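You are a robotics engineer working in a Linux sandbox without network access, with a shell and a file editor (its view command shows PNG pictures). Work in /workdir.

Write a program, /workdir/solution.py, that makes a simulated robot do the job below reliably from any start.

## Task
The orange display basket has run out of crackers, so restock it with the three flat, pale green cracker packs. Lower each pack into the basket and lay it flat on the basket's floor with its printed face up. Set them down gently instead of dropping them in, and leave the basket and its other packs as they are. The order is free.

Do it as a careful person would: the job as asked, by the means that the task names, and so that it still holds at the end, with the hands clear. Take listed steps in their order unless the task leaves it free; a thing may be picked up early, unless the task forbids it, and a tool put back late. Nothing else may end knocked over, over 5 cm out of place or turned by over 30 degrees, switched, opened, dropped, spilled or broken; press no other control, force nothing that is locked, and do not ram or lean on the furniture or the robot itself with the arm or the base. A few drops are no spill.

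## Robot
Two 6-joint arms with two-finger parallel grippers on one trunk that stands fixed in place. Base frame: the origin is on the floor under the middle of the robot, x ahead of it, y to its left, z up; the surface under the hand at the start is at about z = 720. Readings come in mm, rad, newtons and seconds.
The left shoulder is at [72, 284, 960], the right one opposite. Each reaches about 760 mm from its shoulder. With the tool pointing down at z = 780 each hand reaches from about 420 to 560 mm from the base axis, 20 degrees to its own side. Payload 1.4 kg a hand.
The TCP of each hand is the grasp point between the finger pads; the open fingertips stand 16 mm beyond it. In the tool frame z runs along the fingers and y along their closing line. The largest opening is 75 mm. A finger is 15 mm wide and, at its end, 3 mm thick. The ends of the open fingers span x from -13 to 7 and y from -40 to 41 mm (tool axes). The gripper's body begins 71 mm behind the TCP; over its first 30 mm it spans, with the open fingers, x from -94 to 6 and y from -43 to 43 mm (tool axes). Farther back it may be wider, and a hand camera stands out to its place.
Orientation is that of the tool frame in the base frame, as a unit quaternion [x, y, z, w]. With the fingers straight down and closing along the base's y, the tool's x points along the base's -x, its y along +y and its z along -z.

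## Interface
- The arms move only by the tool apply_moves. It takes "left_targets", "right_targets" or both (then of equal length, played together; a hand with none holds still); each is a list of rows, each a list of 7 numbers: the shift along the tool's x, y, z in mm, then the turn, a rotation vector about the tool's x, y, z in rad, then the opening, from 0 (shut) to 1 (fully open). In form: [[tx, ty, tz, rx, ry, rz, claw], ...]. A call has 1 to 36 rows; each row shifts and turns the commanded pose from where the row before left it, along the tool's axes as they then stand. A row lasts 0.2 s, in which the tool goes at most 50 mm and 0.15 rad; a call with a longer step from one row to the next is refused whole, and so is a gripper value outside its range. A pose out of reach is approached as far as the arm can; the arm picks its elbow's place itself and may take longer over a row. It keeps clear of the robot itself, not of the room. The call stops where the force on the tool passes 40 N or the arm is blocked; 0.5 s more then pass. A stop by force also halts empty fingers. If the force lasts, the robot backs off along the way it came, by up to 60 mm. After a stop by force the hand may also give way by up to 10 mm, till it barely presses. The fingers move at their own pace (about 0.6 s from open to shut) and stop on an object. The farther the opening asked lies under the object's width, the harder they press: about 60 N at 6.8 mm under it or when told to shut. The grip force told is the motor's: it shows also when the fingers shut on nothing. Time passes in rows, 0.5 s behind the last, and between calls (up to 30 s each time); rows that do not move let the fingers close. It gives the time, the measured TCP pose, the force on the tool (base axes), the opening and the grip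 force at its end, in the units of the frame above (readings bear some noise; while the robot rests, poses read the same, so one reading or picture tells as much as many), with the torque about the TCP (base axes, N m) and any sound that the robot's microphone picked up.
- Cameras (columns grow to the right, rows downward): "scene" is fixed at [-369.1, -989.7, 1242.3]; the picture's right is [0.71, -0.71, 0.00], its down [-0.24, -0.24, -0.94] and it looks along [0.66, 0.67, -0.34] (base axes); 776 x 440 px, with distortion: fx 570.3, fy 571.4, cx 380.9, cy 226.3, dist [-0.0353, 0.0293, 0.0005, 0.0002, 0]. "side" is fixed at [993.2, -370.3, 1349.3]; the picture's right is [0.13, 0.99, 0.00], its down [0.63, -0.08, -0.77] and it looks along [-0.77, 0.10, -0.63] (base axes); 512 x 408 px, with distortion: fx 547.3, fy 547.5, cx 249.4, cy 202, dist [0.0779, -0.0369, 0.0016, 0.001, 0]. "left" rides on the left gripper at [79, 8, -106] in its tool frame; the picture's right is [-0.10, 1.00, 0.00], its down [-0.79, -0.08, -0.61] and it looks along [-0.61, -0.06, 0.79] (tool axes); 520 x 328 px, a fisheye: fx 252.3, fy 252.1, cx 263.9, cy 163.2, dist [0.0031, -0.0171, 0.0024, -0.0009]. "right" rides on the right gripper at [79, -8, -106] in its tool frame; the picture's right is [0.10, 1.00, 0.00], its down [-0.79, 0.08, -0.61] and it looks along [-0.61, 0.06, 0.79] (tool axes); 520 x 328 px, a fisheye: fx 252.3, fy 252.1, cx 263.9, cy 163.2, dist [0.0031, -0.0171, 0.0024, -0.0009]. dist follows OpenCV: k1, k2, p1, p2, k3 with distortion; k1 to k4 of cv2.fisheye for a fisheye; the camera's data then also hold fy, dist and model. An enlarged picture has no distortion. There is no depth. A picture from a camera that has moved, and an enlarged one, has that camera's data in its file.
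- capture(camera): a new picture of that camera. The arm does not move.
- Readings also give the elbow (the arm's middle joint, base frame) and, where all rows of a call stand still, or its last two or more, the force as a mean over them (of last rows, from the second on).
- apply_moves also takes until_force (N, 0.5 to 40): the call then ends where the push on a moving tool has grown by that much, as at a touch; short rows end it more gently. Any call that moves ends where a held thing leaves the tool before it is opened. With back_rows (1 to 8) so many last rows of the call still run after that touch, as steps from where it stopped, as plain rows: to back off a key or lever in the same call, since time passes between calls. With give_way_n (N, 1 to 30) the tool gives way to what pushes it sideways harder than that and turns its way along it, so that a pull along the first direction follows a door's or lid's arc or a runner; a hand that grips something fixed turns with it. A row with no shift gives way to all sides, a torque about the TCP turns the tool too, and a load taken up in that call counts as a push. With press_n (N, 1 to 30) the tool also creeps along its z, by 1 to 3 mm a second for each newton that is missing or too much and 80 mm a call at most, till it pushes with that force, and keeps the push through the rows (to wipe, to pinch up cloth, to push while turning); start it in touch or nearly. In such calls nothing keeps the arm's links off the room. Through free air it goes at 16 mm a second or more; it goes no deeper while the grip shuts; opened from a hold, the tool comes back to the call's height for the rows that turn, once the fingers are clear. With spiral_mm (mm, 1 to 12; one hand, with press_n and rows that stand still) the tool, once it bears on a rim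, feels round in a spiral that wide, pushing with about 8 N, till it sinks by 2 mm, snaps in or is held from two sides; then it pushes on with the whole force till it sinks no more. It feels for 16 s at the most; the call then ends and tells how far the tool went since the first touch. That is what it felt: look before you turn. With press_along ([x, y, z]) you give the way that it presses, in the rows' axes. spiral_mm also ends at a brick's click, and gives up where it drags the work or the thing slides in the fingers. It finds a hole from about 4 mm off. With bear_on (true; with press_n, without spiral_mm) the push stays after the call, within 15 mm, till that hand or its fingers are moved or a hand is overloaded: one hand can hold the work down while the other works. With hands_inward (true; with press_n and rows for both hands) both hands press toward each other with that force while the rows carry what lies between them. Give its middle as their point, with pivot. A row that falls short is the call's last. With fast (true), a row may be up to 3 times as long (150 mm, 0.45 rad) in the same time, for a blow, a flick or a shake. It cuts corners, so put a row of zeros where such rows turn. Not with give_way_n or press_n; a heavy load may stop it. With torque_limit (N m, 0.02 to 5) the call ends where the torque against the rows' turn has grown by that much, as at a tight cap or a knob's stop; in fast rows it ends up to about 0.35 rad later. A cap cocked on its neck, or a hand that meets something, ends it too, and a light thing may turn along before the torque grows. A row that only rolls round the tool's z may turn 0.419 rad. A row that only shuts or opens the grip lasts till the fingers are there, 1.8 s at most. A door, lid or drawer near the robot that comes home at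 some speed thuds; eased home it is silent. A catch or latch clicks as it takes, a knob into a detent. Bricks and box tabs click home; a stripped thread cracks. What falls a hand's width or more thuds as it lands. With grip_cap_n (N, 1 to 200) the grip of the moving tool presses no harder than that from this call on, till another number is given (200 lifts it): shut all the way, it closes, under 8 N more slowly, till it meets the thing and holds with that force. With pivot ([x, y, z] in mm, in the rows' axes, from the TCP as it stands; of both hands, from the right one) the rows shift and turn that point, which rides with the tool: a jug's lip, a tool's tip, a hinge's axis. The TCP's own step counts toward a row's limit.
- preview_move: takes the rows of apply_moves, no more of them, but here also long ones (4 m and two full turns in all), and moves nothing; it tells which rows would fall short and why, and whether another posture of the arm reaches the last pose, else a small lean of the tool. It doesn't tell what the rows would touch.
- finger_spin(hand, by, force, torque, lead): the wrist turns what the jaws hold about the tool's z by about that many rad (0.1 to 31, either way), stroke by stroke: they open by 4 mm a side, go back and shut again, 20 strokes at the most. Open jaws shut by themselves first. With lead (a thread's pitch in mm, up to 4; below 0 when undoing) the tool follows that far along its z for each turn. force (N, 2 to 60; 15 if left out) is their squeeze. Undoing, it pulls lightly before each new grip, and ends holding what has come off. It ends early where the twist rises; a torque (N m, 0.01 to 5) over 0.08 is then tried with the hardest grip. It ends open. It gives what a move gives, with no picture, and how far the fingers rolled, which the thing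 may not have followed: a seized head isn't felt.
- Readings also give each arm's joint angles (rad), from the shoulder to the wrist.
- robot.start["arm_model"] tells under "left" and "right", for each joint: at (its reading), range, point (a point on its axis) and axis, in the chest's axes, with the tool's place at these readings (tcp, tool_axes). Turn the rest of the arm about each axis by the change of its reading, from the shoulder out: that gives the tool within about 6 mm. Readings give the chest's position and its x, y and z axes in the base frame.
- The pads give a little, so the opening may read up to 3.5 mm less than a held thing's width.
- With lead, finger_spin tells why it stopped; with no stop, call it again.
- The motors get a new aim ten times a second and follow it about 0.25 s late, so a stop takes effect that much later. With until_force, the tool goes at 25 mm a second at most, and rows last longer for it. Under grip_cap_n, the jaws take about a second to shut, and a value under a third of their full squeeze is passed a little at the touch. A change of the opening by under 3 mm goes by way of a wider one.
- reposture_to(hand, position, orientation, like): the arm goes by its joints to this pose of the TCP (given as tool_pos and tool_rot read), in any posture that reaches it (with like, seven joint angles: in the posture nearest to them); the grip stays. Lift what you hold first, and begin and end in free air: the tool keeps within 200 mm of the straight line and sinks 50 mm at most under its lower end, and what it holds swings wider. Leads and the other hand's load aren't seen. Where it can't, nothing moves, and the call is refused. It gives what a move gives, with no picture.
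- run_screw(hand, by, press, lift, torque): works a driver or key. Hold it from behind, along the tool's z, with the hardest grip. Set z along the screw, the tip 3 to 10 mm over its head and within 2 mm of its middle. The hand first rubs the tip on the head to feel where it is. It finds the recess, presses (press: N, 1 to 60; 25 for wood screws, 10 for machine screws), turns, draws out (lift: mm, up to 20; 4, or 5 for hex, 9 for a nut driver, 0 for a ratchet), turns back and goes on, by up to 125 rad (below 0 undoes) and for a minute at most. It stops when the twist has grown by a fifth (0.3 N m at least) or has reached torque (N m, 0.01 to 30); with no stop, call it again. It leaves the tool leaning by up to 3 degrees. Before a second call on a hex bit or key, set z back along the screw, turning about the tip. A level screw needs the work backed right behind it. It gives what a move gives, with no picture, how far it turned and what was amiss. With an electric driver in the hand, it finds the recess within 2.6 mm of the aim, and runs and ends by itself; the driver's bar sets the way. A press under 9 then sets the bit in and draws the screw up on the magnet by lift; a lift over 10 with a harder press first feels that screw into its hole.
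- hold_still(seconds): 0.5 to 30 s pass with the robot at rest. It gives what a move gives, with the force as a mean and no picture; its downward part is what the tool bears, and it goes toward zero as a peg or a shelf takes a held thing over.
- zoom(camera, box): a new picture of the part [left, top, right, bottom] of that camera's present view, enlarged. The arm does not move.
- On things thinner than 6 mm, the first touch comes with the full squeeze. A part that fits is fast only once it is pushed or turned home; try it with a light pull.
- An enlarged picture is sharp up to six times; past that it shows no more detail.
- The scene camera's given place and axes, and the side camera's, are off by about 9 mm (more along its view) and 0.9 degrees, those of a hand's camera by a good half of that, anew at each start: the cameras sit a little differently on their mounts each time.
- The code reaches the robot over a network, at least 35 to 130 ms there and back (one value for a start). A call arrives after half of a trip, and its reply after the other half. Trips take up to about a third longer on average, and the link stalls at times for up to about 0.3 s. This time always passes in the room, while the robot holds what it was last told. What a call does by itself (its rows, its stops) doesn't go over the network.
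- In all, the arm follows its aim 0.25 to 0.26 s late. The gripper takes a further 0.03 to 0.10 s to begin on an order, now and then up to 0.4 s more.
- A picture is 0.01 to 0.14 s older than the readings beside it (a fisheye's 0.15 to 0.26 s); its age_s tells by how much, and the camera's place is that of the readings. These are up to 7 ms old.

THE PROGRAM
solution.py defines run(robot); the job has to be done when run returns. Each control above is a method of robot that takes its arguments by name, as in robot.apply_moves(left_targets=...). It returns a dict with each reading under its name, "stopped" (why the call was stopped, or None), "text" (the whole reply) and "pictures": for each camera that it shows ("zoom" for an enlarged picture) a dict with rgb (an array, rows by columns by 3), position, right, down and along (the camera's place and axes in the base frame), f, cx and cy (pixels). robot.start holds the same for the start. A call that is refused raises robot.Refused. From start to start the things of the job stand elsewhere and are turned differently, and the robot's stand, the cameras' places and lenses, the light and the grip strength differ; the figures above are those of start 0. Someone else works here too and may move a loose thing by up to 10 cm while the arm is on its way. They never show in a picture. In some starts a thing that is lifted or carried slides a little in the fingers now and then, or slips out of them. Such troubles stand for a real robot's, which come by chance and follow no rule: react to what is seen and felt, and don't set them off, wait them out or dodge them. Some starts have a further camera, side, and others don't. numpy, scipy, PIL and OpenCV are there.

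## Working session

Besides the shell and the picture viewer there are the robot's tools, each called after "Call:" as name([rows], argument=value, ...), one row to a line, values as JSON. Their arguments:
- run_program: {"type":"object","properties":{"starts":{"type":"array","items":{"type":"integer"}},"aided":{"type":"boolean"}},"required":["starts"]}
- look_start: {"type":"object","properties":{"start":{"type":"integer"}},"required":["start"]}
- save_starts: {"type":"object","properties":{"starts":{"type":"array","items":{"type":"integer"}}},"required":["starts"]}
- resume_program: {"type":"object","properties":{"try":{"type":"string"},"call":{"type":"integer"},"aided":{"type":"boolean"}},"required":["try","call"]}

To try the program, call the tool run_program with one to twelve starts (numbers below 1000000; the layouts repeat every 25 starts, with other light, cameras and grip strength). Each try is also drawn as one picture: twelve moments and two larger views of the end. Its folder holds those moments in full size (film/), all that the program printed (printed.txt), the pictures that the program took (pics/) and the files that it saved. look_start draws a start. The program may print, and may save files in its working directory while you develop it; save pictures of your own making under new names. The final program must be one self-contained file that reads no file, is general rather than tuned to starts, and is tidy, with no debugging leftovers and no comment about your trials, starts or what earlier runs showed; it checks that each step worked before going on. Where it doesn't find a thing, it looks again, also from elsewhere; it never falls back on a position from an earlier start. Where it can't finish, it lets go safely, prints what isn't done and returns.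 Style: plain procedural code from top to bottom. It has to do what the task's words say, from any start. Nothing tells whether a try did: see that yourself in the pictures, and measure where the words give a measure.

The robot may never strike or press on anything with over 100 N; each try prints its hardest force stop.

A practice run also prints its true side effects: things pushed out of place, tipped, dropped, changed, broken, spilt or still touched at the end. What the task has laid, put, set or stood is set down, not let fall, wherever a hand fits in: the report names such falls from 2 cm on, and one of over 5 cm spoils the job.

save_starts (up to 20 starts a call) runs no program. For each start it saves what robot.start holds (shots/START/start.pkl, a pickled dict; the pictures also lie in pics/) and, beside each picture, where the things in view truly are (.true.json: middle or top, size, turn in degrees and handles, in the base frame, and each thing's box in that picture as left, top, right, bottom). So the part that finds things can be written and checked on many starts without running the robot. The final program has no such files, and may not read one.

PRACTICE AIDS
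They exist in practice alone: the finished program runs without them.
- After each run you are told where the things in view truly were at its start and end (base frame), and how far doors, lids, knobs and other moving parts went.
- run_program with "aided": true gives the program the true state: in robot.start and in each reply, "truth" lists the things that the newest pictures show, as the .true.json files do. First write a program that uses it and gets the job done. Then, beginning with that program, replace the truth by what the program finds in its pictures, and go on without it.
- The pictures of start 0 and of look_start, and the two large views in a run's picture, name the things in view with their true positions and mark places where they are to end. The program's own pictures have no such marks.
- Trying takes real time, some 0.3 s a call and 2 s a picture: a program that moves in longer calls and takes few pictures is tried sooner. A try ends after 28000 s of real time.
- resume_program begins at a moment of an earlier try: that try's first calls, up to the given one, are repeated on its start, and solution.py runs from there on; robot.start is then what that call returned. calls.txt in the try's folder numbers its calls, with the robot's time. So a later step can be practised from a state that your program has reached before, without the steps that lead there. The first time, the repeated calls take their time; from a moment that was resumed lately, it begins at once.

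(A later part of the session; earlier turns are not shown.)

```bash
cd /workdir && ls -la . src dev runs && cat src/p1_geometry.py
```

```text
.:
total 48
drwxr-xr-x  8 agent agent 4096 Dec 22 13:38 .
drwxr-xr-x 22 root  root  4096 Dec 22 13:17 ..
drwxr-xr-x  2 agent agent 4096 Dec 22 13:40 dev
drwxr-xr-x  2 agent agent 4096 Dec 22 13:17 pics
drwxr-xr-x  8 agent agent 4096 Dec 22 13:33 runs
drwxr-xr-x 27 agent agent 4096 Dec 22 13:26 shots
-rw-r--r--  1 agent agent 9123 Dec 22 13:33 solution.py
drwxr-xr-x  2 agent agent 4096 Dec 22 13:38 src
drwxr-xr-x  3 agent agent 4096 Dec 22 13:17 start0

dev:
total 33352
drwxr-xr-x 2 agent agent     4096 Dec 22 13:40 .
drwxr-xr-x 8 agent agent     4096 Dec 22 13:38 ..
-rw-r--r-- 1 agent agent   255046 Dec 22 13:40 a.png
-rw-r--r-- 1 agent agent   802277 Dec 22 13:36 b.png
-rw-r--r-- 1 agent agent 25676956 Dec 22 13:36 bk.pkl
-rw-r--r-- 1 agent agent     4311 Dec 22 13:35 bk.py
-rw-r--r-- 1 agent agent     2731 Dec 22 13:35 bk2.py
-rw-r--r-- 1 agent agent      983 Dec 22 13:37 col.py
-rw-r--r-- 1 agent agent     1165 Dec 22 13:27 e1.py
-rw-r--r-- 1 agent agent     2101 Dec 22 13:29 e2.py
-rw-r--r-- 1 agent agent     2219 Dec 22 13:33 e3.py
-rw-r--r-- 1 agent agent     1723 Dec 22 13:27 explib.py
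-rw-r--r-- 1 agent agent     2345 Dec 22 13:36 hm.py
-rw-r--r-- 1 agent agent     1831 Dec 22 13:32 ik.py
-rw-r--r-- 1 agent agent     3350 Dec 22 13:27 lib.py
-rw-r--r-- 1 agent agent     5181 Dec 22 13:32 lib2.py
-rw-r--r-- 1 agent agent     1021 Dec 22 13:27 loc.py
-rw-r--r-- 1 agent agent  3661920 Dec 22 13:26 m1.png
-rw-r--r-- 1 agent agent  3644703 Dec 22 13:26 m2.png
-rw-r--r-- 1 agent agent      615 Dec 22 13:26 mont.py
-rw-r--r-- 1 agent agent      953 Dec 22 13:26 summ.py
-rw-r--r-- 1 agent agent      693 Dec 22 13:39 t2.py
-rw-r--r-- 1 agent agent     1003 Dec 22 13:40 t3.py
-rw-r--r-- 1 agent agent      955 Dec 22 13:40 t4.py
-rw-r--r-- 1 agent agent     3091 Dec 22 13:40 t5.py
-rw-r--r-- 1 agent agent      589 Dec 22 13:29 tile.py
-rw-r--r-- 1 agent agent     2974 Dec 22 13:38 tv.py
-rw-r--r-- 1 agent agent     1082 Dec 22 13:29 v1.py

runs:
total 32
drwxr-xr-x 8 agent agent 4096 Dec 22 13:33 .
drwxr-xr-x 8 agent agent 4096 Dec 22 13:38 ..
drwxr-xr-x 4 agent agent 4096 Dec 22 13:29 003_start6
drwxr-xr-x 4 agent agent 4096 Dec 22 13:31 004_start6
drwxr-xr-x 4 agent agent 4096 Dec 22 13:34 005_start0
drwxr-xr-x 4 agent agent 4096 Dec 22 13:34 005_start1
drwxr-xr-x 4 agent agent 4096 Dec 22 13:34 005_start13
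drwxr-xr-x 4 agent agent 4096 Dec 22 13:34 005_start9

src:
total 32
drwxr-xr-x 2 agent agent  4096 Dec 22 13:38 .
drwxr-xr-x 8 agent agent  4096 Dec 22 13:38 ..
-rw-r--r-- 1 agent agent  6356 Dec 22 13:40 p1_geometry.py
-rw-r--r-- 1 agent agent 12974 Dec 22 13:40 p2_vision.py
"""Restock the orange display basket with the three pale green cracker packs.

The right hand does the work and finds everything with its own camera; the left hand is parked.
Lengths are in mm and angles in rad. The place of a thing is [x, y, z of its underside, yaw].
"""
import itertools

import cv2
import numpy as np
from scipy.ndimage import map_coordinates
from scipy.optimize import least_squares
from scipy.spatial import cKDTree
from scipy.spatial.transform import Rotation

TABLE_Z = 720.0
PACK_COUNT = 3
PACK_HALF = np.array([46.0, 34.0])
PACK_THICK = 11.0

BASKET_HALF = np.array([184.0, 147.0])      # inside of the walls, at their foot
BASKET_FLARE = 0.118                        # the walls lean out by this much for each mm of height
BASKET_CORNER = 46.0
BASKET_LIP = 27.0
BASKET_HEIGHT = 165.0
FLOOR_HALF = np.array([176.0, 125.0])       # the flat mesh floor
FLOOR_Z = TABLE_Z + 6.0

OPENING = 75.0
TIP = 16.0                                  # the fingertips stand this far beyond the TCP
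TIP_CORNERS = np.array([[4.0, -38.7, TIP], [4.0, 38.7, TIP]])
UP = np.array([0.0, 0.0, 1.0])


# ---------------------------------------------------------------- geometry

def turn(vector):
    return cv2.Rodrigues(np.asarray(vector, float))[0]


def turn_vector(matrix):
    return Rotation.from_matrix(matrix).as_rotvec()


def yawed(angle):
    return turn(UP * angle)


def unit(vectors):
    return vectors / np.maximum(np.linalg.norm(vectors, axis=-1, keepdims=True), 1e-9)


def nearest_yaw(yaw, like):
    """A pack has the same outline after half a turn: give the yaw that is nearest to like."""
    return like + (yaw - like + np.pi / 2) % np.pi - np.pi / 2


def hand_axes(heading, lean=0.0):
    """Tool axes with a level closing line and the fingers leaning from straight down toward heading."""
    return yawed(heading) @ turn([0, -lean, 0]) @ np.diag([-1.0, 1.0, -1.0])


def to_base(place, points):
    return np.asarray(points) @ yawed(place[3]).T + place[:3]


def to_local(place, points):
    return (np.asarray(points) - place[:3]) @ yawed(place[3])


def grid(*values):
    return np.array(list(itertools.product(*values)), float)


def along_loop(corners, spacing):
    """Evenly spaced points on a closed polygon, and its direction at each."""
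    sides = np.roll(corners, -1, axis=0) - corners
    ends = np.cumsum(np.linalg.norm(sides, axis=1))
    walked = np.arange(spacing / 2, ends[-1], spacing)
    side = np.searchsorted(ends, walked)
    tangents = unit(sides)[side]
    return (corners + sides)[side] - tangents * (ends[side] - walked)[:, None], tangents


# ---------------------------------------------------------------- shapes

PACK_HULL = np.vstack([grid([-46, 46], [-33.5, 33.5], [5.5]),
                       grid([-38, 38], [-33, 33], [3, 8]),
                       grid([-36, 36], [-30.5, 30.5], [0, PACK_THICK])])

MESH_WINDOWS = np.array(
    [[[side * (BASKET_HALF[0] + BASKET_FLARE * z), y, z] for y, z in [(-77, 24), (96, 24), (106, 140), (-83, 140)]]
     for side in (-1, 1)]
    + [[[x, side * (BASKET_HALF[1] + BASKET_FLARE * z), z] for x, z in [(-146, 17), (146, 17), (151, top), (-151, top)]]
       for side, top in [(-1, 66), (1, 140)]]
    + [[[*(FLOOR_HALF * signs), FLOOR_Z - TABLE_Z] for signs in [(1, 1), (-1, 1), (-1, -1), (1, -1)]]])


def basket_foot(spacing):
    """Points round the foot of the wall, the outward direction and the wall's height at each."""
    corners = [[*((BASKET_HALF - BASKET_CORNER) * np.sign([np.cos(a), np.sin(a)])
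                  + BASKET_CORNER * np.array([np.cos(a), np.sin(a)])), 0.0]
               for a in np.radians(np.arange(2.5, 360, 5))]
    foot, tangents = along_loop(np.array(corners), spacing)
    heights = np.interp(foot[:, 1], [-147, -135, -109, -84], [76, 107, 149, BASKET_HEIGHT])
    return foot, np.cross(tangents, UP), heights[:, None]


def basket_edges():
    """Borders of the basket's solid parts: points, tangents and the direction to the open side."""
    foot, outward, heights = basket_foot(10)
    inner = foot + heights * (UP + BASKET_FLARE * outward)
    tangents = unit(np.roll(inner, -1, axis=0) - np.roll(inner, 1, axis=0))
    edges = [(inner, tangents, -outward), (inner + BASKET_LIP * outward - 3 * UP, tangents, outward)]
    for window in MESH_WINDOWS:
        points, tangents = along_loop(window, 12)
        inward = window.mean(axis=0) - points
        edges.append((points, tangents, unit(inward - tangents * np.sum(inward * tangents, axis=1, keepdims=True))))
    return [np.vstack(part) for part in zip(*edges)]


def basket_patches():
    """Small quadrilaterals that make up the basket's solid parts."""
    foot, outward, heights = basket_foot(12)
    wall = UP + BASKET_FLARE * outward
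    sill, lintel = heights / 2, heights / 2
    for window in MESH_WINDOWS[:4]:
        beside = np.linalg.norm(foot - window[:2].mean(axis=0), axis=1) < np.linalg.norm(window[1] - window[0]) / 2
        sill[beside], lintel[beside] = window[:, 2].min(), window[:, 2].max()
    mesh = np.clip(foot, MESH_WINDOWS[4].min(axis=0), MESH_WINDOWS[4].max(axis=0))
    rim = foot + heights * wall
    lip = rim + BASKET_LIP * outward - 3 * UP
    strips = [(mesh, foot), (foot, foot + sill * wall), (foot + lintel * wall, rim), (rim, lip)]
    return np.vstack([np.stack([a, np.roll(a, 1, axis=0), np.roll(b, 1, axis=0), b], axis=1) for a, b in strips])


def pack_edges(eye):
    """A pack's outline as seen from eye: points, tangents and the outward direction."""
    ahead = unit(-eye)
    across = np.linalg.svd(ahead[None])[2][1:]
    flat = (PACK_HULL - eye) @ across.T / ((PACK_HULL - eye) @ ahead)[:, None]
    outline = PACK_HULL[cv2.convexHull(np.float32(flat * 1000), returnPoints=False).ravel()]
    points, tangents = along_loop(outline, 3)
    return points, tangents, unit(points - UP * PACK_THICK / 2)


def finger_solids(width):
    """Convex pieces of the fingers and their rail, in the tool frame."""
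    solids = [grid([-92, -8], [y, y + 15], [-59, -100]) for y in range(-60, 60, 15)]
    for side in (-1, 1):
        cuts = [grid(x, [side * width / 2, side * (width / 2 + thick)], z) for x, thick, z in
                [([-8, 4], 2.5, [TIP]), ([-20, 7], 5, [3]), ([-35, 7], 9, [-17]), ([-70, 7], 20, [-47, -60])]]
        solids += [np.vstack(pair) for pair in zip(cuts, cuts[1:])]
    return solids
```

```bash
cd /workdir && cat src/p2_vision.py
```

```text
# ---------------------------------------------------------------- pictures

def project(view, points):
    """Pixels at which points of the base frame show."""
    local = (np.asarray(points) - view["position"]) @ np.array([view["right"], view["down"], view["along"]]).T
    if view.get("model") == "fisheye":
        radius = np.maximum(np.hypot(local[..., 0], local[..., 1]), 1e-9)
        angle = np.minimum(np.arctan2(radius, local[..., 2]), 1.5)
        scale = angle * np.polyval([*view["dist"][::-1], 1.0], angle ** 2) / radius
    else:
        scale = 1 / np.maximum(local[..., 2], 1.0)
    return local[..., :2] * scale[..., None] * [view["f"], view.get("fy", view["f"])] + [view["cx"], view["cy"]]


def sample(image, pixels):
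    return map_coordinates(image, [pixels[..., 1], pixels[..., 0]], order=1, output=np.float32)


def in_sight(view, pixels):
    return sample(view["clear"], pixels) > 0.99


def disc(size):
    return cv2.getStructuringElement(cv2.MORPH_ELLIPSE, (size, size))


def ramp(values, zero, one):
    return np.clip((values - zero) / (one - zero), 0, 1)


def table_gains(rgb):
    """Gains that make the table, the largest pale surface in the picture, a neutral grey."""
    colours = rgb.reshape(-1, 3).astype(float)
    high, low = colours.max(axis=1), colours.min(axis=1)
    pale = (high > 0.7 * np.percentile(high, 85)) & (high < 252) & (low > 0.7 * high)
    if pale.sum() < 500:
        return np.ones(3)
    tint = np.median(colours[pale] / colours[pale, 1:2], axis=0)
    return tint.max() / tint


def make_view(picture, tcp, axes, width, gains, mount_shift):
    """A hand picture with balanced colours, its true place on the hand and a mask of what the hand leaves clear."""
    view = dict(picture, tcp=tcp, axes=axes, position=picture["position"] + axes @ mount_shift)
    view["colour"] = cv2.GaussianBlur(np.float32(np.minimum(picture["rgb"] * gains, 255)), (0, 0), 0.8)
    clear = np.ones(picture["rgb"].shape[:2], np.uint8)
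    if view.get("model") == "fisheye":
        rows, columns = np.indices(clear.shape)
        clear[np.hypot(columns - view["cx"], rows - view["cy"]) > 1.02 * view["f"]] = 0
    for solid in finger_solids(width):
        cv2.fillConvexPoly(clear, cv2.convexHull(np.int32(project(view, tcp + solid @ axes.T))), 0)
    view["clear"] = cv2.erode(clear, disc(7))
    red, green, blue = cv2.split(view["colour"])
    over_red, over_blue = (green - red) / (green + 10), (green - blue) / (green + 10)
    view["green"] = (ramp(np.minimum(over_red, 0.02 + 1.4 * over_blue), 0.01, 0.12)
                     * ramp(np.maximum(over_red, over_blue), 0.55, 0.4) * ramp(green, 35, 60))
    return view


def warm_colours(view):
    """How much each pixel is the yellow orange of the basket, and how much a red orange."""
    red, green, blue = cv2.split(view["colour"])
    hue = (green - blue) / np.maximum(red - blue, 1)
    strong = ramp((red - blue) / (red + 10), 0.3, 0.7) * ramp(red, 35, 65)
    return strong * ramp(hue, 0.44, 0.52) * ramp(hue, 1.15, 1.05), strong * ramp(hue, 0.47, 0.41)


def solid_orange(view):
    return cv2.morphologyEx(warm_colours(view)[0], cv2.MORPH_OPEN, disc(7))


def mount_shift_from(picture, tcp, axes):
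    """How far the camera sits off its given place (tool axes), from the open fingertips in an enlarged picture."""
    light = cv2.GaussianBlur(np.float32(picture["rgb"].max(axis=2)), (0, 0), 0.8)
    rays = []
    for corner in TIP_CORNERS:
        tip, root = np.int32(project(picture, tcp + np.array([corner, corner * [0, 1.08, -1]]) @ axes.T))
        finger = np.median(light[root[1] - 6:root[1] + 7, root[0] - 6:root[0] + 7])
        behind = np.percentile(light[max(tip[1] - 80, 0):tip[1] - 45, tip[0] - 40:tip[0] + 40], 20)
        if behind < 1.6 * finger:
            return None
        dark = cv2.morphologyEx(np.uint8(light < (finger + behind) / 2), cv2.MORPH_OPEN, disc(3))
        labels = cv2.connectedComponents(dark)[1]
        rows, columns = np.nonzero((labels == labels[root[1], root[0]])[:root[1]])
        if len(rows) == 0:
            return None
        column, row = columns[rows <= rows.min() + 2].mean(), rows.min() - 0.5
        ray = (picture["along"] * picture["f"] + picture["right"] * (column - picture["cx"])
               + picture["down"] * (row - picture["cy"]))
        rays.append(unit(ray @ axes))
    across = [np.eye(3) - np.outer(ray, ray) for ray in rays]
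    eye = np.linalg.solve(sum(across), sum(a @ corner for a, corner in zip(across, TIP_CORNERS)))
    shift = eye - (picture["position"] - tcp) @ axes
    misses = np.linalg.norm(across[0] @ (eye - TIP_CORNERS[0]))
    return shift if misses < 1.2 and np.linalg.norm(shift) < 18 else None


# ---------------------------------------------------------------- finding things

def shown_at(view, place, tilt, points):
    """Pixels of a thing's own points, when it seems tilted about the TCP by that turn."""
    return project(view, (to_base(place, points) - view["tcp"]) @ turn(tilt).T + view["tcp"])


def edge_normals(at, further, outside):
    normals = unit(further - at)[:, ::-1] * [1, -1]
    return normals * np.sign(np.sum(normals * (outside - at), axis=1, keepdims=True))


def fit_shape(view, image, edges_of, guess, reaches, height_doubt=6.0, tilt_doubt=0.04):
    """Pull a shape's edges onto the steps in image, searching as many mm to each side as reaches lists.

    Gives the place, the tilt (a turn about the TCP by which the thing seems off level; for a level
    thing it is the error of the hand's reading), and the shares of the edges that are seen and matched.
    """
    def pixels(state, points):
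        return shown_at(view, state[:4], [*state[4:], 0], points)

    prior = np.array([*guess[:4], 0.0, 0.0])
    doubt = np.array([40, 40, height_doubt, 0.4, tilt_doubt, tilt_doubt])
    state = prior
    for reach in reaches:
        eye = to_local(state, (view["position"] - view["tcp"]) @ turn([*state[4:], 0]) + view["tcp"])
        points, tangents, outward = edges_of(eye, lambda local: pixels(state, local))
        at = pixels(state, points)
        normals = edge_normals(at, pixels(state, points + tangents), pixels(state, points + outward))
        scale = view["f"] / np.median(np.linalg.norm(points - eye, axis=1))
        span = max(reach * scale, 3.0)
        offsets = np.arange(-span, span + 0.1, 0.25)
        probes = at[:, None] + offsets[:, None] * normals[:, None]
        before, after = probes - 2 * normals[:, None], probes + 2 * normals[:, None]
        steps = (sample(image, before) - sample(image, after)) * in_sight(view, before) * in_sight(view, after)
        best = np.argmax(steps * (1 - 0.4 * (offsets / span) ** 2), axis=1)
        strength = steps[np.arange(len(at)), best]
        weights = np.maximum(steps - 0.6 * strength[:, None], 0) * (np.abs(offsets - offsets[best, None]) < 4) + 1e-9
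        found = at + normals * (weights @ offsets / weights.sum(axis=1))[:, None]
        seen = in_sight(view, at - 3 * normals) & in_sight(view, at + 3 * normals)
        used = seen & (strength > 0.25)
        noise = max(0.15 * span, 0.8)

        def misses(change):
            return np.sum((pixels(prior + change * doubt, points) - found) * normals, axis=1)[used] / noise

        def cost(change):
            miss = misses(change)
            return np.concatenate([0.6 * np.sign(miss) * np.sqrt(np.log1p(miss ** 2)), change])

        change = least_squares(cost, (state - prior) / doubt, method="lm", max_nfev=150).x
        state = prior + change * doubt
    matched = np.sum(np.abs(misses(change)) < 2)
    return {"place": state[:4], "tilt": np.array([*state[4:], 0.0]), "seen": seen.mean(), "matched": matched / len(at)}


def fit_pack(view, guess, **doubts):
    """The pack near guess, or None if the picture doesn't bear it out."""
    fit = fit_shape(view, view["green"], lambda eye, _: pack_edges(eye), guess, (14, 8, 4, 3), **doubts)
    return fit if fit["matched"] > max(0.4, 0.6 * fit["seen"]) else None


def find_packs(view, level):
    """All packs that the view shows lying flat at about that height."""
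    cell = 4.0
    xs, ys = np.meshgrid(np.arange(150, 900, cell), np.arange(-800, 300, cell))
    pixels = project(view, np.stack([xs, ys, np.full_like(xs, level + 8)], axis=-1))
    green = sample(view["green"], pixels) * in_sight(view, pixels)
    reach = np.arange(-20, 21) * cell
    around = grid(reach, reach, [0])[:, [1, 0, 2]]
    yaws = np.radians(np.arange(0, 180, 10))
    scores = []
    for yaw in yaws:
        outside = np.max(np.abs((around @ yawed(yaw))[:, :2]) - PACK_HALF, axis=1).reshape(len(reach), -1)
        inside, ring = (outside < 0) * (1.0 + (outside > -12)), (outside > 3) & (outside < 15)
        scores.append(cv2.filter2D(green, -1, np.float32(inside / inside.sum() - ring / ring.sum())))
    score, which = np.max(scores, axis=0), np.argmax(scores, axis=0)
    packs = []
    for _ in range(8):
        peak = np.unravel_index(score.argmax(), score.shape)
        if score[peak] < 0.3:
            break
        score[np.hypot(xs - xs[peak], ys - ys[peak]) < 58] = 0
        fits = [fit_pack(view, [xs[peak], ys[peak], level, yaws[which[peak]] + extra]) for extra in (0, np.pi / 2)]
        packs += sorted(filter(None, fits), key=lambda fit: -fit["matched"])[:1]
    return distinct(packs)


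def distinct(packs):
    """Keep the best sighting of each pack."""
    kept = []
    for pack in sorted(packs, key=lambda fit: -fit["matched"]):
        if all(np.linalg.norm(pack["place"][:2] - other["place"][:2]) > 50 for other in kept):
            kept.append(pack)
    return kept


def fit_basket(view, guess):
    """The basket near guess, or None if the picture doesn't bear it out."""
    orange = solid_orange(view)
    patches = basket_patches()
    points, tangents, outward = basket_edges()

    def drawn(pixels):
        solid = np.zeros_like(view["clear"])
        for patch in np.int32(np.round(pixels(patches))):
            cv2.fillConvexPoly(solid, patch, 1)
        return solid

    def open_edges(_, pixels):
        solid, at = drawn(pixels), pixels(points)
        normals = edge_normals(at, pixels(points + tangents), pixels(points + outward))
        is_open = sample(solid, at + 4 * normals) + sample(solid, at + 9 * normals) < 0.5
        return points[is_open], tangents[is_open], outward[is_open]

    fit = fit_shape(view, orange, open_edges, [*guess[:2], TABLE_Z, guess[3]], (30, 22, 14, 9, 7))
    solid = drawn(lambda local: shown_at(view, fit["place"], fit["tilt"], local)) * view["clear"]
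    fit["overlap"] = np.sum(solid * orange) / (np.sum(np.maximum(solid, orange * view["clear"])) + 1)
    return fit if fit["overlap"] > 0.4 and fit["matched"] > max(0.1, 0.4 * fit["seen"]) else None


def find_basket(view):
    """Search the whole table for the basket's lip, then fit the likeliest places."""
    orange = cv2.GaussianBlur(solid_orange(view) * view["clear"], (0, 0), 7)
    foot, outward, heights = basket_foot(36)
    lip = foot + heights * (UP + BASKET_FLARE * outward) + outward * BASKET_LIP / 2
    rings = np.stack([lip, lip + 45 * outward, foot * 0.7])
    centres = grid(np.arange(300, 720, 20), np.arange(-360, 260, 20), [TABLE_Z])
    guesses = []
    for yaw in np.radians(np.arange(0, 360, 6)):
        on, beyond, within = sample(orange, project(view, centres[:, None, None] + rings @ yawed(yaw).T)).sum(axis=2).T
        score = on - beyond - 0.5 * within
        guesses.append((score.max(), [*centres[score.argmax()], yaw]))
    peaks = [guess for i, guess in enumerate(guesses) if guesses[i - 1][0] <= guess[0] >= guesses[(i + 1) % len(guesses)][0]]
    fits = [fit_basket(view, place) for _, place in sorted(peaks, reverse=True)[:6]]
    return max(filter(None, fits), key=lambda fit: fit["overlap"], default=None)


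def find_stock(sightings):
    """Top points (basket frame) of the packs that stand in the basket, from (view, basket fit) pairs."""
    cells = grid(np.arange(-184, 185, 4), np.arange(-148, 149, 4), [FLOOR_Z - TABLE_Z])
    tops = []
    for kind, height in (("red", 57), ("lilac", 70)):
        hits, looks = np.zeros(len(cells)), np.zeros(len(cells))
        for view, fit in sightings:
            red, green, blue = cv2.split(view["colour"])
            mask = warm_colours(view)[1] > 0.5 if kind == "red" else (blue > 1.07 * green + 3) & (red > 0.97 * green)
            mask = cv2.morphologyEx(np.uint8(mask), cv2.MORPH_OPEN, disc(3))
            mask = cv2.dilate(cv2.morphologyEx(mask, cv2.MORPH_CLOSE, disc(13)), disc(5))
            for share in (0.3, 0.6, 0.9):
                level = to_base(fit["place"], cells + UP * height * share) - view["tcp"]
                pixels = project(view, level @ turn(fit["tilt"]).T + view["tcp"])
                looks += in_sight(view, pixels)
                hits += in_sight(view, pixels) * sample(mask, pixels)
        tops.append(cells[(hits >= 2) & (hits > 0.75 * looks)] + UP * height)
    return np.vstack(tops)
```

```bash
cd /workdir && cat dev/ik.py dev/explib.py dev/tv.py dev/e3.py; cat dev/t5.py
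```

```text
def arm_sizes(robot_start, hand='right'):
    m = robot_start['arm_model'][hand]
    P = np.array(m['point']); A = np.array(m['axis']); q = m['at']
    R = np.array(m['tool_axes']).T
    out = np.cross(A[1], [0, 0, 1.0])
    wrist = P[5] + A[5] * ((P[6] - P[5]) @ A[5])
    def slope(v): return np.arctan2(v[2], v @ out)
    upper, fore, link = P[3] - P[1], P[4] - P[3], wrist - P[4]
    return dict(base=np.array([P[0][0], P[0][1], P[1][2]]) + robot_start['chest position'], offset=(P[1] - P[0]) @ out,
                upper=np.linalg.norm(upper), fore=np.linalg.norm(fore), link=np.linalg.norm(link),
                wrist=R.T @ (wrist - m['tcp']),
                zero=[q[1] + slope(upper), q[3] + slope(fore) - slope(upper), q[4] + slope(R[:, 2]) - slope(fore)], range=np.array(m['range']))
def ik(a, p, R):
    w = p + R @ a['wrist'] - a['base']
    q1 = np.arctan2(w[1], w[0]); out = np.array([np.cos(q1), np.sin(q1), 0]); side = np.array([-out[1], out[0], 0])
    z = R[:, 2]; s4 = np.arctan2(z[2], z @ out)
    r = np.hypot(w[0], w[1]) - a['offset'] - a['link'] * np.cos(s4); h = w[2] - a['link'] * np.sin(s4)
    d = np.hypot(r, h); u, f = a['upper'], a['fore']
    if d > u + f: return None
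    s2 = np.arctan2(h, r) + np.arccos((u * u + d * d - f * f) / (2 * u * d))
    s3 = np.arctan2(h, r) - np.arccos((f * f + d * d - u * u) / (2 * f * d))
    n5 = -np.sin(s4) * out + [0, 0, np.cos(s4)]
    q6 = np.arctan2(n5 @ R[:, 1], -n5 @ R[:, 0])
    return np.array([q1, a['zero'][0] - s2, 0, a['zero'][1] - s3 + s2, a['zero'][2] - s4 + s3, np.pi / 2 - np.arcsin(z @ side), q6])
def reach(a, p, R, margin=0.05):
    q = ik(a, np.array(p, float), R)
    if q is None: return False
    k = [0, 1, 3, 4, 5, 6]
    return bool(np.all(q[k] > a['range'][k, 0] + margin) and np.all(q[k] < a['range'][k, 1] - margin) and q[3] > 0.6)
S = {'log': []}
def init(robot):
    S['robot'] = robot; S['r'] = robot.start
    S['cmd'] = {h: pose(robot.start, h) for h in ('left', 'right')}
    S['claw'] = {'left': 1.0, 'right': 1.0}
    S['log'].append(('start', robot.start, dict(S['cmd'])))
def report(tag, r, hand='right'):
    p, R = pose(r, hand); pc, Rc = S['cmd'][hand]
    print(tag, 't', r['time'], 'pos', p, 'err', p - pc, 'rot', np.degrees(rotvec(R @ Rc.T)), 'F', r[hand + '_force'], 'w', r[hand + '_width'], r[hand + '_grasp_force'], r['stopped'])
def go(hand, p, R, claw=None, tag='go', step=40.0, extra=0, **kw):
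    if claw is not None: S['claw'][hand] = claw
    p = np.array(p, float)
    rows = rows_to(*S['cmd'][hand], p, R, S['claw'][hand], step) + [[0, 0, 0, 0, 0, 0, S['claw'][hand]]] * extra
    for i in range(0, len(rows), 36):
        r = S['robot'].apply_moves(**{hand + '_targets': rows[i:i + 36]}, **kw)
    S['cmd'][hand] = (p, R); S['r'] = r
    report(tag, r, hand); S['log'].append((tag, r, dict(S['cmd'])))
    return r
def cap(cam, tag='cap'):
    r = S['robot'].capture(camera=cam); S['log'].append((tag, r, dict(S['cmd']))); return r
def zoom_at(cam, P, half, tag='zoom'):
    c = S['robot'].start['pictures'][cam]
    u, v = project(c, np.array(P, float)); h, w = c['rgb'].shape[:2]
    k = half * c['f'] / np.linalg.norm(np.array(P) - c['position'])
    box = [int(max(0, u - k * 1.3)), int(max(0, v - k)), int(min(w, u + k * 1.3)), int(min(h, v + k))]
    try:
        r = S['robot'].zoom(camera=cam, box=box); S['log'].append((tag, r, dict(S['cmd']))); return r
    except S['robot'].Refused as e:
        print('zoom refused', e)
def save():
    pickle.dump([(t, dict(r), c) for t, r, c in S['log']], open('log.pkl', 'wb'))
import pickle,sys,time,json,glob
exec(open('../src/p1_geometry.py').read()+open('../src/p2_vision.py').read())
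np.set_printoptions(precision=1,suppress=True,linewidth=200)
def truth(s):
    T={}
    for f in glob.glob(f'/workdir/shots/{s}/pics/*.true.json'):
        for t in json.load(open(f))['things']: T[(t['name'],tuple(t.get('centre',t.get('top'))))]=t
    return [np.array([*t['centre'][:2],720,np.radians(t['yaw'])]) for t in T.values() if t['name']=='cracker pack'],[np.array([*t['top'][:2],720,np.radians(t['yaw'])]) for t in T.values() if t['name']=='orange display basket'][0]
def pics(path):
    out=[]
    for tag,r,_ in pickle.load(open(path,'rb')):
        if 'right_tool_pos' in r: last=r
        c=r['pictures'].get('right') or (r['pictures'].get('zoom') if tag[:2] in('hz','zr') else None)
        if c is not None: out.append((tag,c,np.array(last['right_tool_pos']),Rotation.from_quat(last['right_tool_rot']).as_matrix(),last['right_width']))
    return out
def drawfit(im,view,fit,edges,col=(0,0,255)):
    eye=to_local(fit['place'],view['position'])
    for u in project(view,(to_base(fit['place'],edges(eye)[0])-view['tcp'])@turn(fit['tilt']).T+view['tcp']): cv2.circle(im,tuple(np.int32(u*16)),12,col,-1,cv2.LINE_AA,4)
if __name__=='__main__':
  ims=[]
  for s in (0,1,13,9):
    P=pics(f'../runs/005_start{s}/log.pkl'); TP,TB=truth(s)
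    gains=table_gains([p for p in P if p[0]=='survey'][1][1]['rgb'])
    sh=[mount_shift_from(*p[1:4]) for p in P if p[0][:2]=='hz']; print('==',s,gains*100,sh)
    sh=np.median([x for x in sh if x is not None],0)
    sights=[]
    for tag,c,p,R,w in P:
        v=make_view(c,p,R,w,gains,sh); t=time.time()
        if tag in('basket',):
            f=find_basket(v); sights.append((v,f))
            print(tag,f and ((f['place']-TB)[:3],round((np.degrees(f['place'][3]-TB[3])+180)%360-180,1),np.degrees(f['tilt'][:2]),round(f['seen'],2),round(f['matched'],2)).__repr__().replace('np.float64','').replace('array',''),round(time.time()-t,1))
        elif tag!='start':
            F=find_packs(v,720); o=''
            for f in F:
                i=np.argmin([np.linalg.norm(f['place'][:2]-q[:2]) for q in TP]); q=TP[i]
                o+=f" | {i} {(f['place']-q)[:3]} {np.degrees(nearest_yaw(f['place'][3],q[3])-q[3]):.1f} {np.degrees(f['tilt'][:2])} {f['seen']:.2f} {f['matched']:.2f}"
            print(tag,o)
            if tag[:2]=='hz':
                im=c['rgb'][:,:,::-1].copy()
                for f in F: drawfit(im,v,f,pack_edges)
                ims.append(im[100:480,70:450])
    st=find_stock([sights[i] for i in (0,2,3)]); im=np.zeros((380,380,3),np.uint8)
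    for x,y,z in st: cv2.circle(im,(int(x)+190,190-int(y)),2,(255,128,255) if z>70 else (0,100,255),-1)
    cv2.line(im,(150,0),(150,380),(255,255,255)); cv2.rectangle(im,(96,296),(188,307),(255,255,255))
    ims.append(im)
  ims+=[ims[0]*0]*(-len(ims)%5)
  cv2.imwrite('a.png',np.vstack([np.hstack(ims[i:i+5]) for i in range(0,len(ims),5)]))
def zr(box, tag='zr'):
    r = S['robot'].zoom(camera='right', box=box); S['log'].append((tag, r, dict(S['cmd'])))
def report(*a): pass
def run(robot):
    init(robot)
    a = arm_sizes(robot.start)
    try:
        p, R = S['cmd']['left']
        r = go('left', [p[0], p[1], 1000], R)
        go('left', [330, 230, 1000], hand_rot(-0.7))
        cap('left', 'leftview')
        B = [t for t in robot.start['truth'] if t['name'] == 'orange display basket'][0]
        p, R = S['cmd']['right']
        go('right', [p[0], p[1], 990], R)
        go('right', [320, -440, 1000], hand_rot(0)); cap('right', 'survey')
        cap('scene', 'scene')
        zoom_at('scene', np.array(B['top']) + [0, 0, 70], 220, 'bz'); zoom_at('side', np.array(B['top']) + [0, 0, 70], 240, 'bz')
        go('right', [440, -440, 980], hand_rot(0, .15)); cap('right', 'survey')
        go('right', [560, -440, 950], hand_rot(0, .4)); cap('right', 'survey')
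        go('right', [480, -200, 970], hand_rot(1.3, 0.1)); cap('right', 'basket')
        go('right', [500, -100, 950], hand_rot(0, .3)); cap('right', 'basket')
        go('right', [400, -100, 980], hand_rot(0, .1)); cap('right', 'basket')
        go('right', [300, -100, 1000], hand_rot(0, 0)); cap('right', 'basket')
        go('right', [350, -220, 1000], hand_rot(0.7, 0)); cap('right', 'basket')
        go('right', [400, -450, 950], hand_rot(0, 0))
        for i, t in enumerate([t for t in robot.start['truth'] if t['name'] == 'cracker pack']):
            P = np.array(t['centre']); h = (np.radians(t['yaw']) + 1.8) % np.pi - 1.8
            if P[1] > -410 and abs(h) > 0.5: h = h % np.pi
            for lean in ((0.3, 0.45) if P[1] > -410 and abs(h) > 0.5 else (0, 0.15, 0.3, 0.45)):
                R = hand_rot(h, lean)
                if reach(a, P + [0, 0, 40], R) and reach(a, P + [0, 0, 200], R) and P[1] < -374:
                    go('right', P + [0, 0, 200], R)
                    for dz in (130, 70, 36):
                        go('right', P + [0, 0, dz], R)
                        cap('right', f'hover{i}')
                    zr([160, 0, 370, 210], f'hz{i}')
                    go('right', P + [0, 0, 200], R)
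                    break
    finally:
        save()
from tv import *
src=open('../src/p1_geometry.py').read()
P=dict(a=184,b=147,k=19.5,r=46,w=27,wf=27,y1=-84,h0=76,h1=107,h2=149,sy0=-77,sy1=96,sy1t=106,sy0t=-83,sz0=24,sz1=140,bx=146,bxt=151,bz0=17,fz1=66,fx=176,fy0=-138,fy1=128,sk=3)
def conf(P):
    s=src.replace('[184.0, 147.0]',f"[{P['a']},{P['b']}]").replace('0.118 ',f"{P['k']/165} ").replace('CORNER = 46.0',f"CORNER = {P['r']}")
    s=s.replace('BASKET_LIP * outward - 3 * UP',f"np.interp(heights,[{P['h0']},{P['h1']}],[{P['wf']},{P['w']}])*outward-{P['sk']}*UP")
    s=s.replace('[-147, -135, -109, -84], [76, 107, 149,',f"[{-P['b']},{12-P['b']},{38-P['b']},{P['y1']}],[{P['h0']},{P['h1']},{P['h2']},")
    s=s.replace('[(-77, 24), (96, 24), (106, 140), (-83, 140)]',f"[({P['sy0']},{P['sz0']}),({P['sy1']},{P['sz0']}),({P['sy1t']},{P['sz1']}),({P['sy0t']},{P['sz1']})]")
    s=s.replace('[(-146, 17), (146, 17), (151, top), (-151, top)]',f"[({-P['bx']},{P['bz0']}),({P['bx']},{P['bz0']}),({P['bxt']},top),({-P['bxt']},top)]").replace('[(-1, 66), (1, 140)]',f"[(-1,{P['fz1']}),(1,{P['sz1']})]")
    s=s.replace('[[[*(FLOOR_HALF * signs), FLOOR_Z - TABLE_Z] for signs in [(1, 1), (-1, 1), (-1, -1), (1, -1)]]]',f"[[[{P['fx']},{P['fy1']},6],[{-P['fx']},{P['fy1']},6],[{-P['fx']},{P['fy0']},6],[{P['fx']},{P['fy0']},6]]]")
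    G={}; exec(s,G); return G
vs=open('../src/p2_vision.py').read().replace('return fit if fit["overlap"]','return fit #')
V=[]
for s in (0,1,13,9):
    Q=pics(f'../runs/005_start{s}/log.pkl'); TP,TB=truth(s)
    gains=table_gains([p for p in Q if p[0]=='survey'][1][1]['rgb'])
    sh=[mount_shift_from(*p[1:4]) for p in Q if p[0][:2]=='hz']; sh=np.median([x for x in sh if x is not None],0)
    V+=[(make_view(*q[1:],gains,sh),TB,s) for q in Q if q[0]=='basket']
M=[cv2.GaussianBlur(solid_orange(v[0]),(0,0),1.2) for v in V]
for it in range(5):
    G=conf(P); exec(vs,G); F=[G['fit_basket'](v,tb) for v,tb,s in V]
    pts,tg,ou=G['basket_edges'](); vis=[]
    for (v,tb,s),f in zip(V,F):
        solid=np.zeros_like(v['clear'])
        for patch in np.int32(np.round(shown_at(v,f['place'],f['tilt'],G['basket_patches']()))): cv2.fillConvexPoly(solid,patch,1)
        vis.append(solid)
    def score(Q):
        pts,tg,ou=conf(Q)['basket_edges'](); tot=0
        for (v,tb,s),f,m,solid in zip(V,F,M,vis):
            px=lambda X: shown_at(v,f['place'],f['tilt'],X); at=px(pts); n=edge_normals(at,px(pts+tg),px(pts+ou))
            ok=in_sight(v,at+2*n)&in_sight(v,at-2*n)&(sample(solid,at+8*n)<.5)
            tot+=np.sum((sample(m,at-1.5*n)-sample(m,at+1.5*n))[ok])
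        return tot
    best=score(P)
    for st in (4,2,1):
        for k in P:
            for sg in (1,-1):
                for _ in range(3):
                    Q=dict(P);Q[k]+=sg*st; sc=score(Q)
                    if sc>best+1: best,P=sc,Q
                    else: break
    print(round(best),np.mean([f['matched']/f['seen'] for f in F]).round(2),P,flush=True)
for (v,tb,s),f in zip(V,F): print(s,(f['place']-tb)[:3],np.degrees(f['tilt'][:2]),np.degrees(f['place'][3]-tb[3]).round(1),round(f['matched']/f['seen'],2),f['overlap'].round(2))
```

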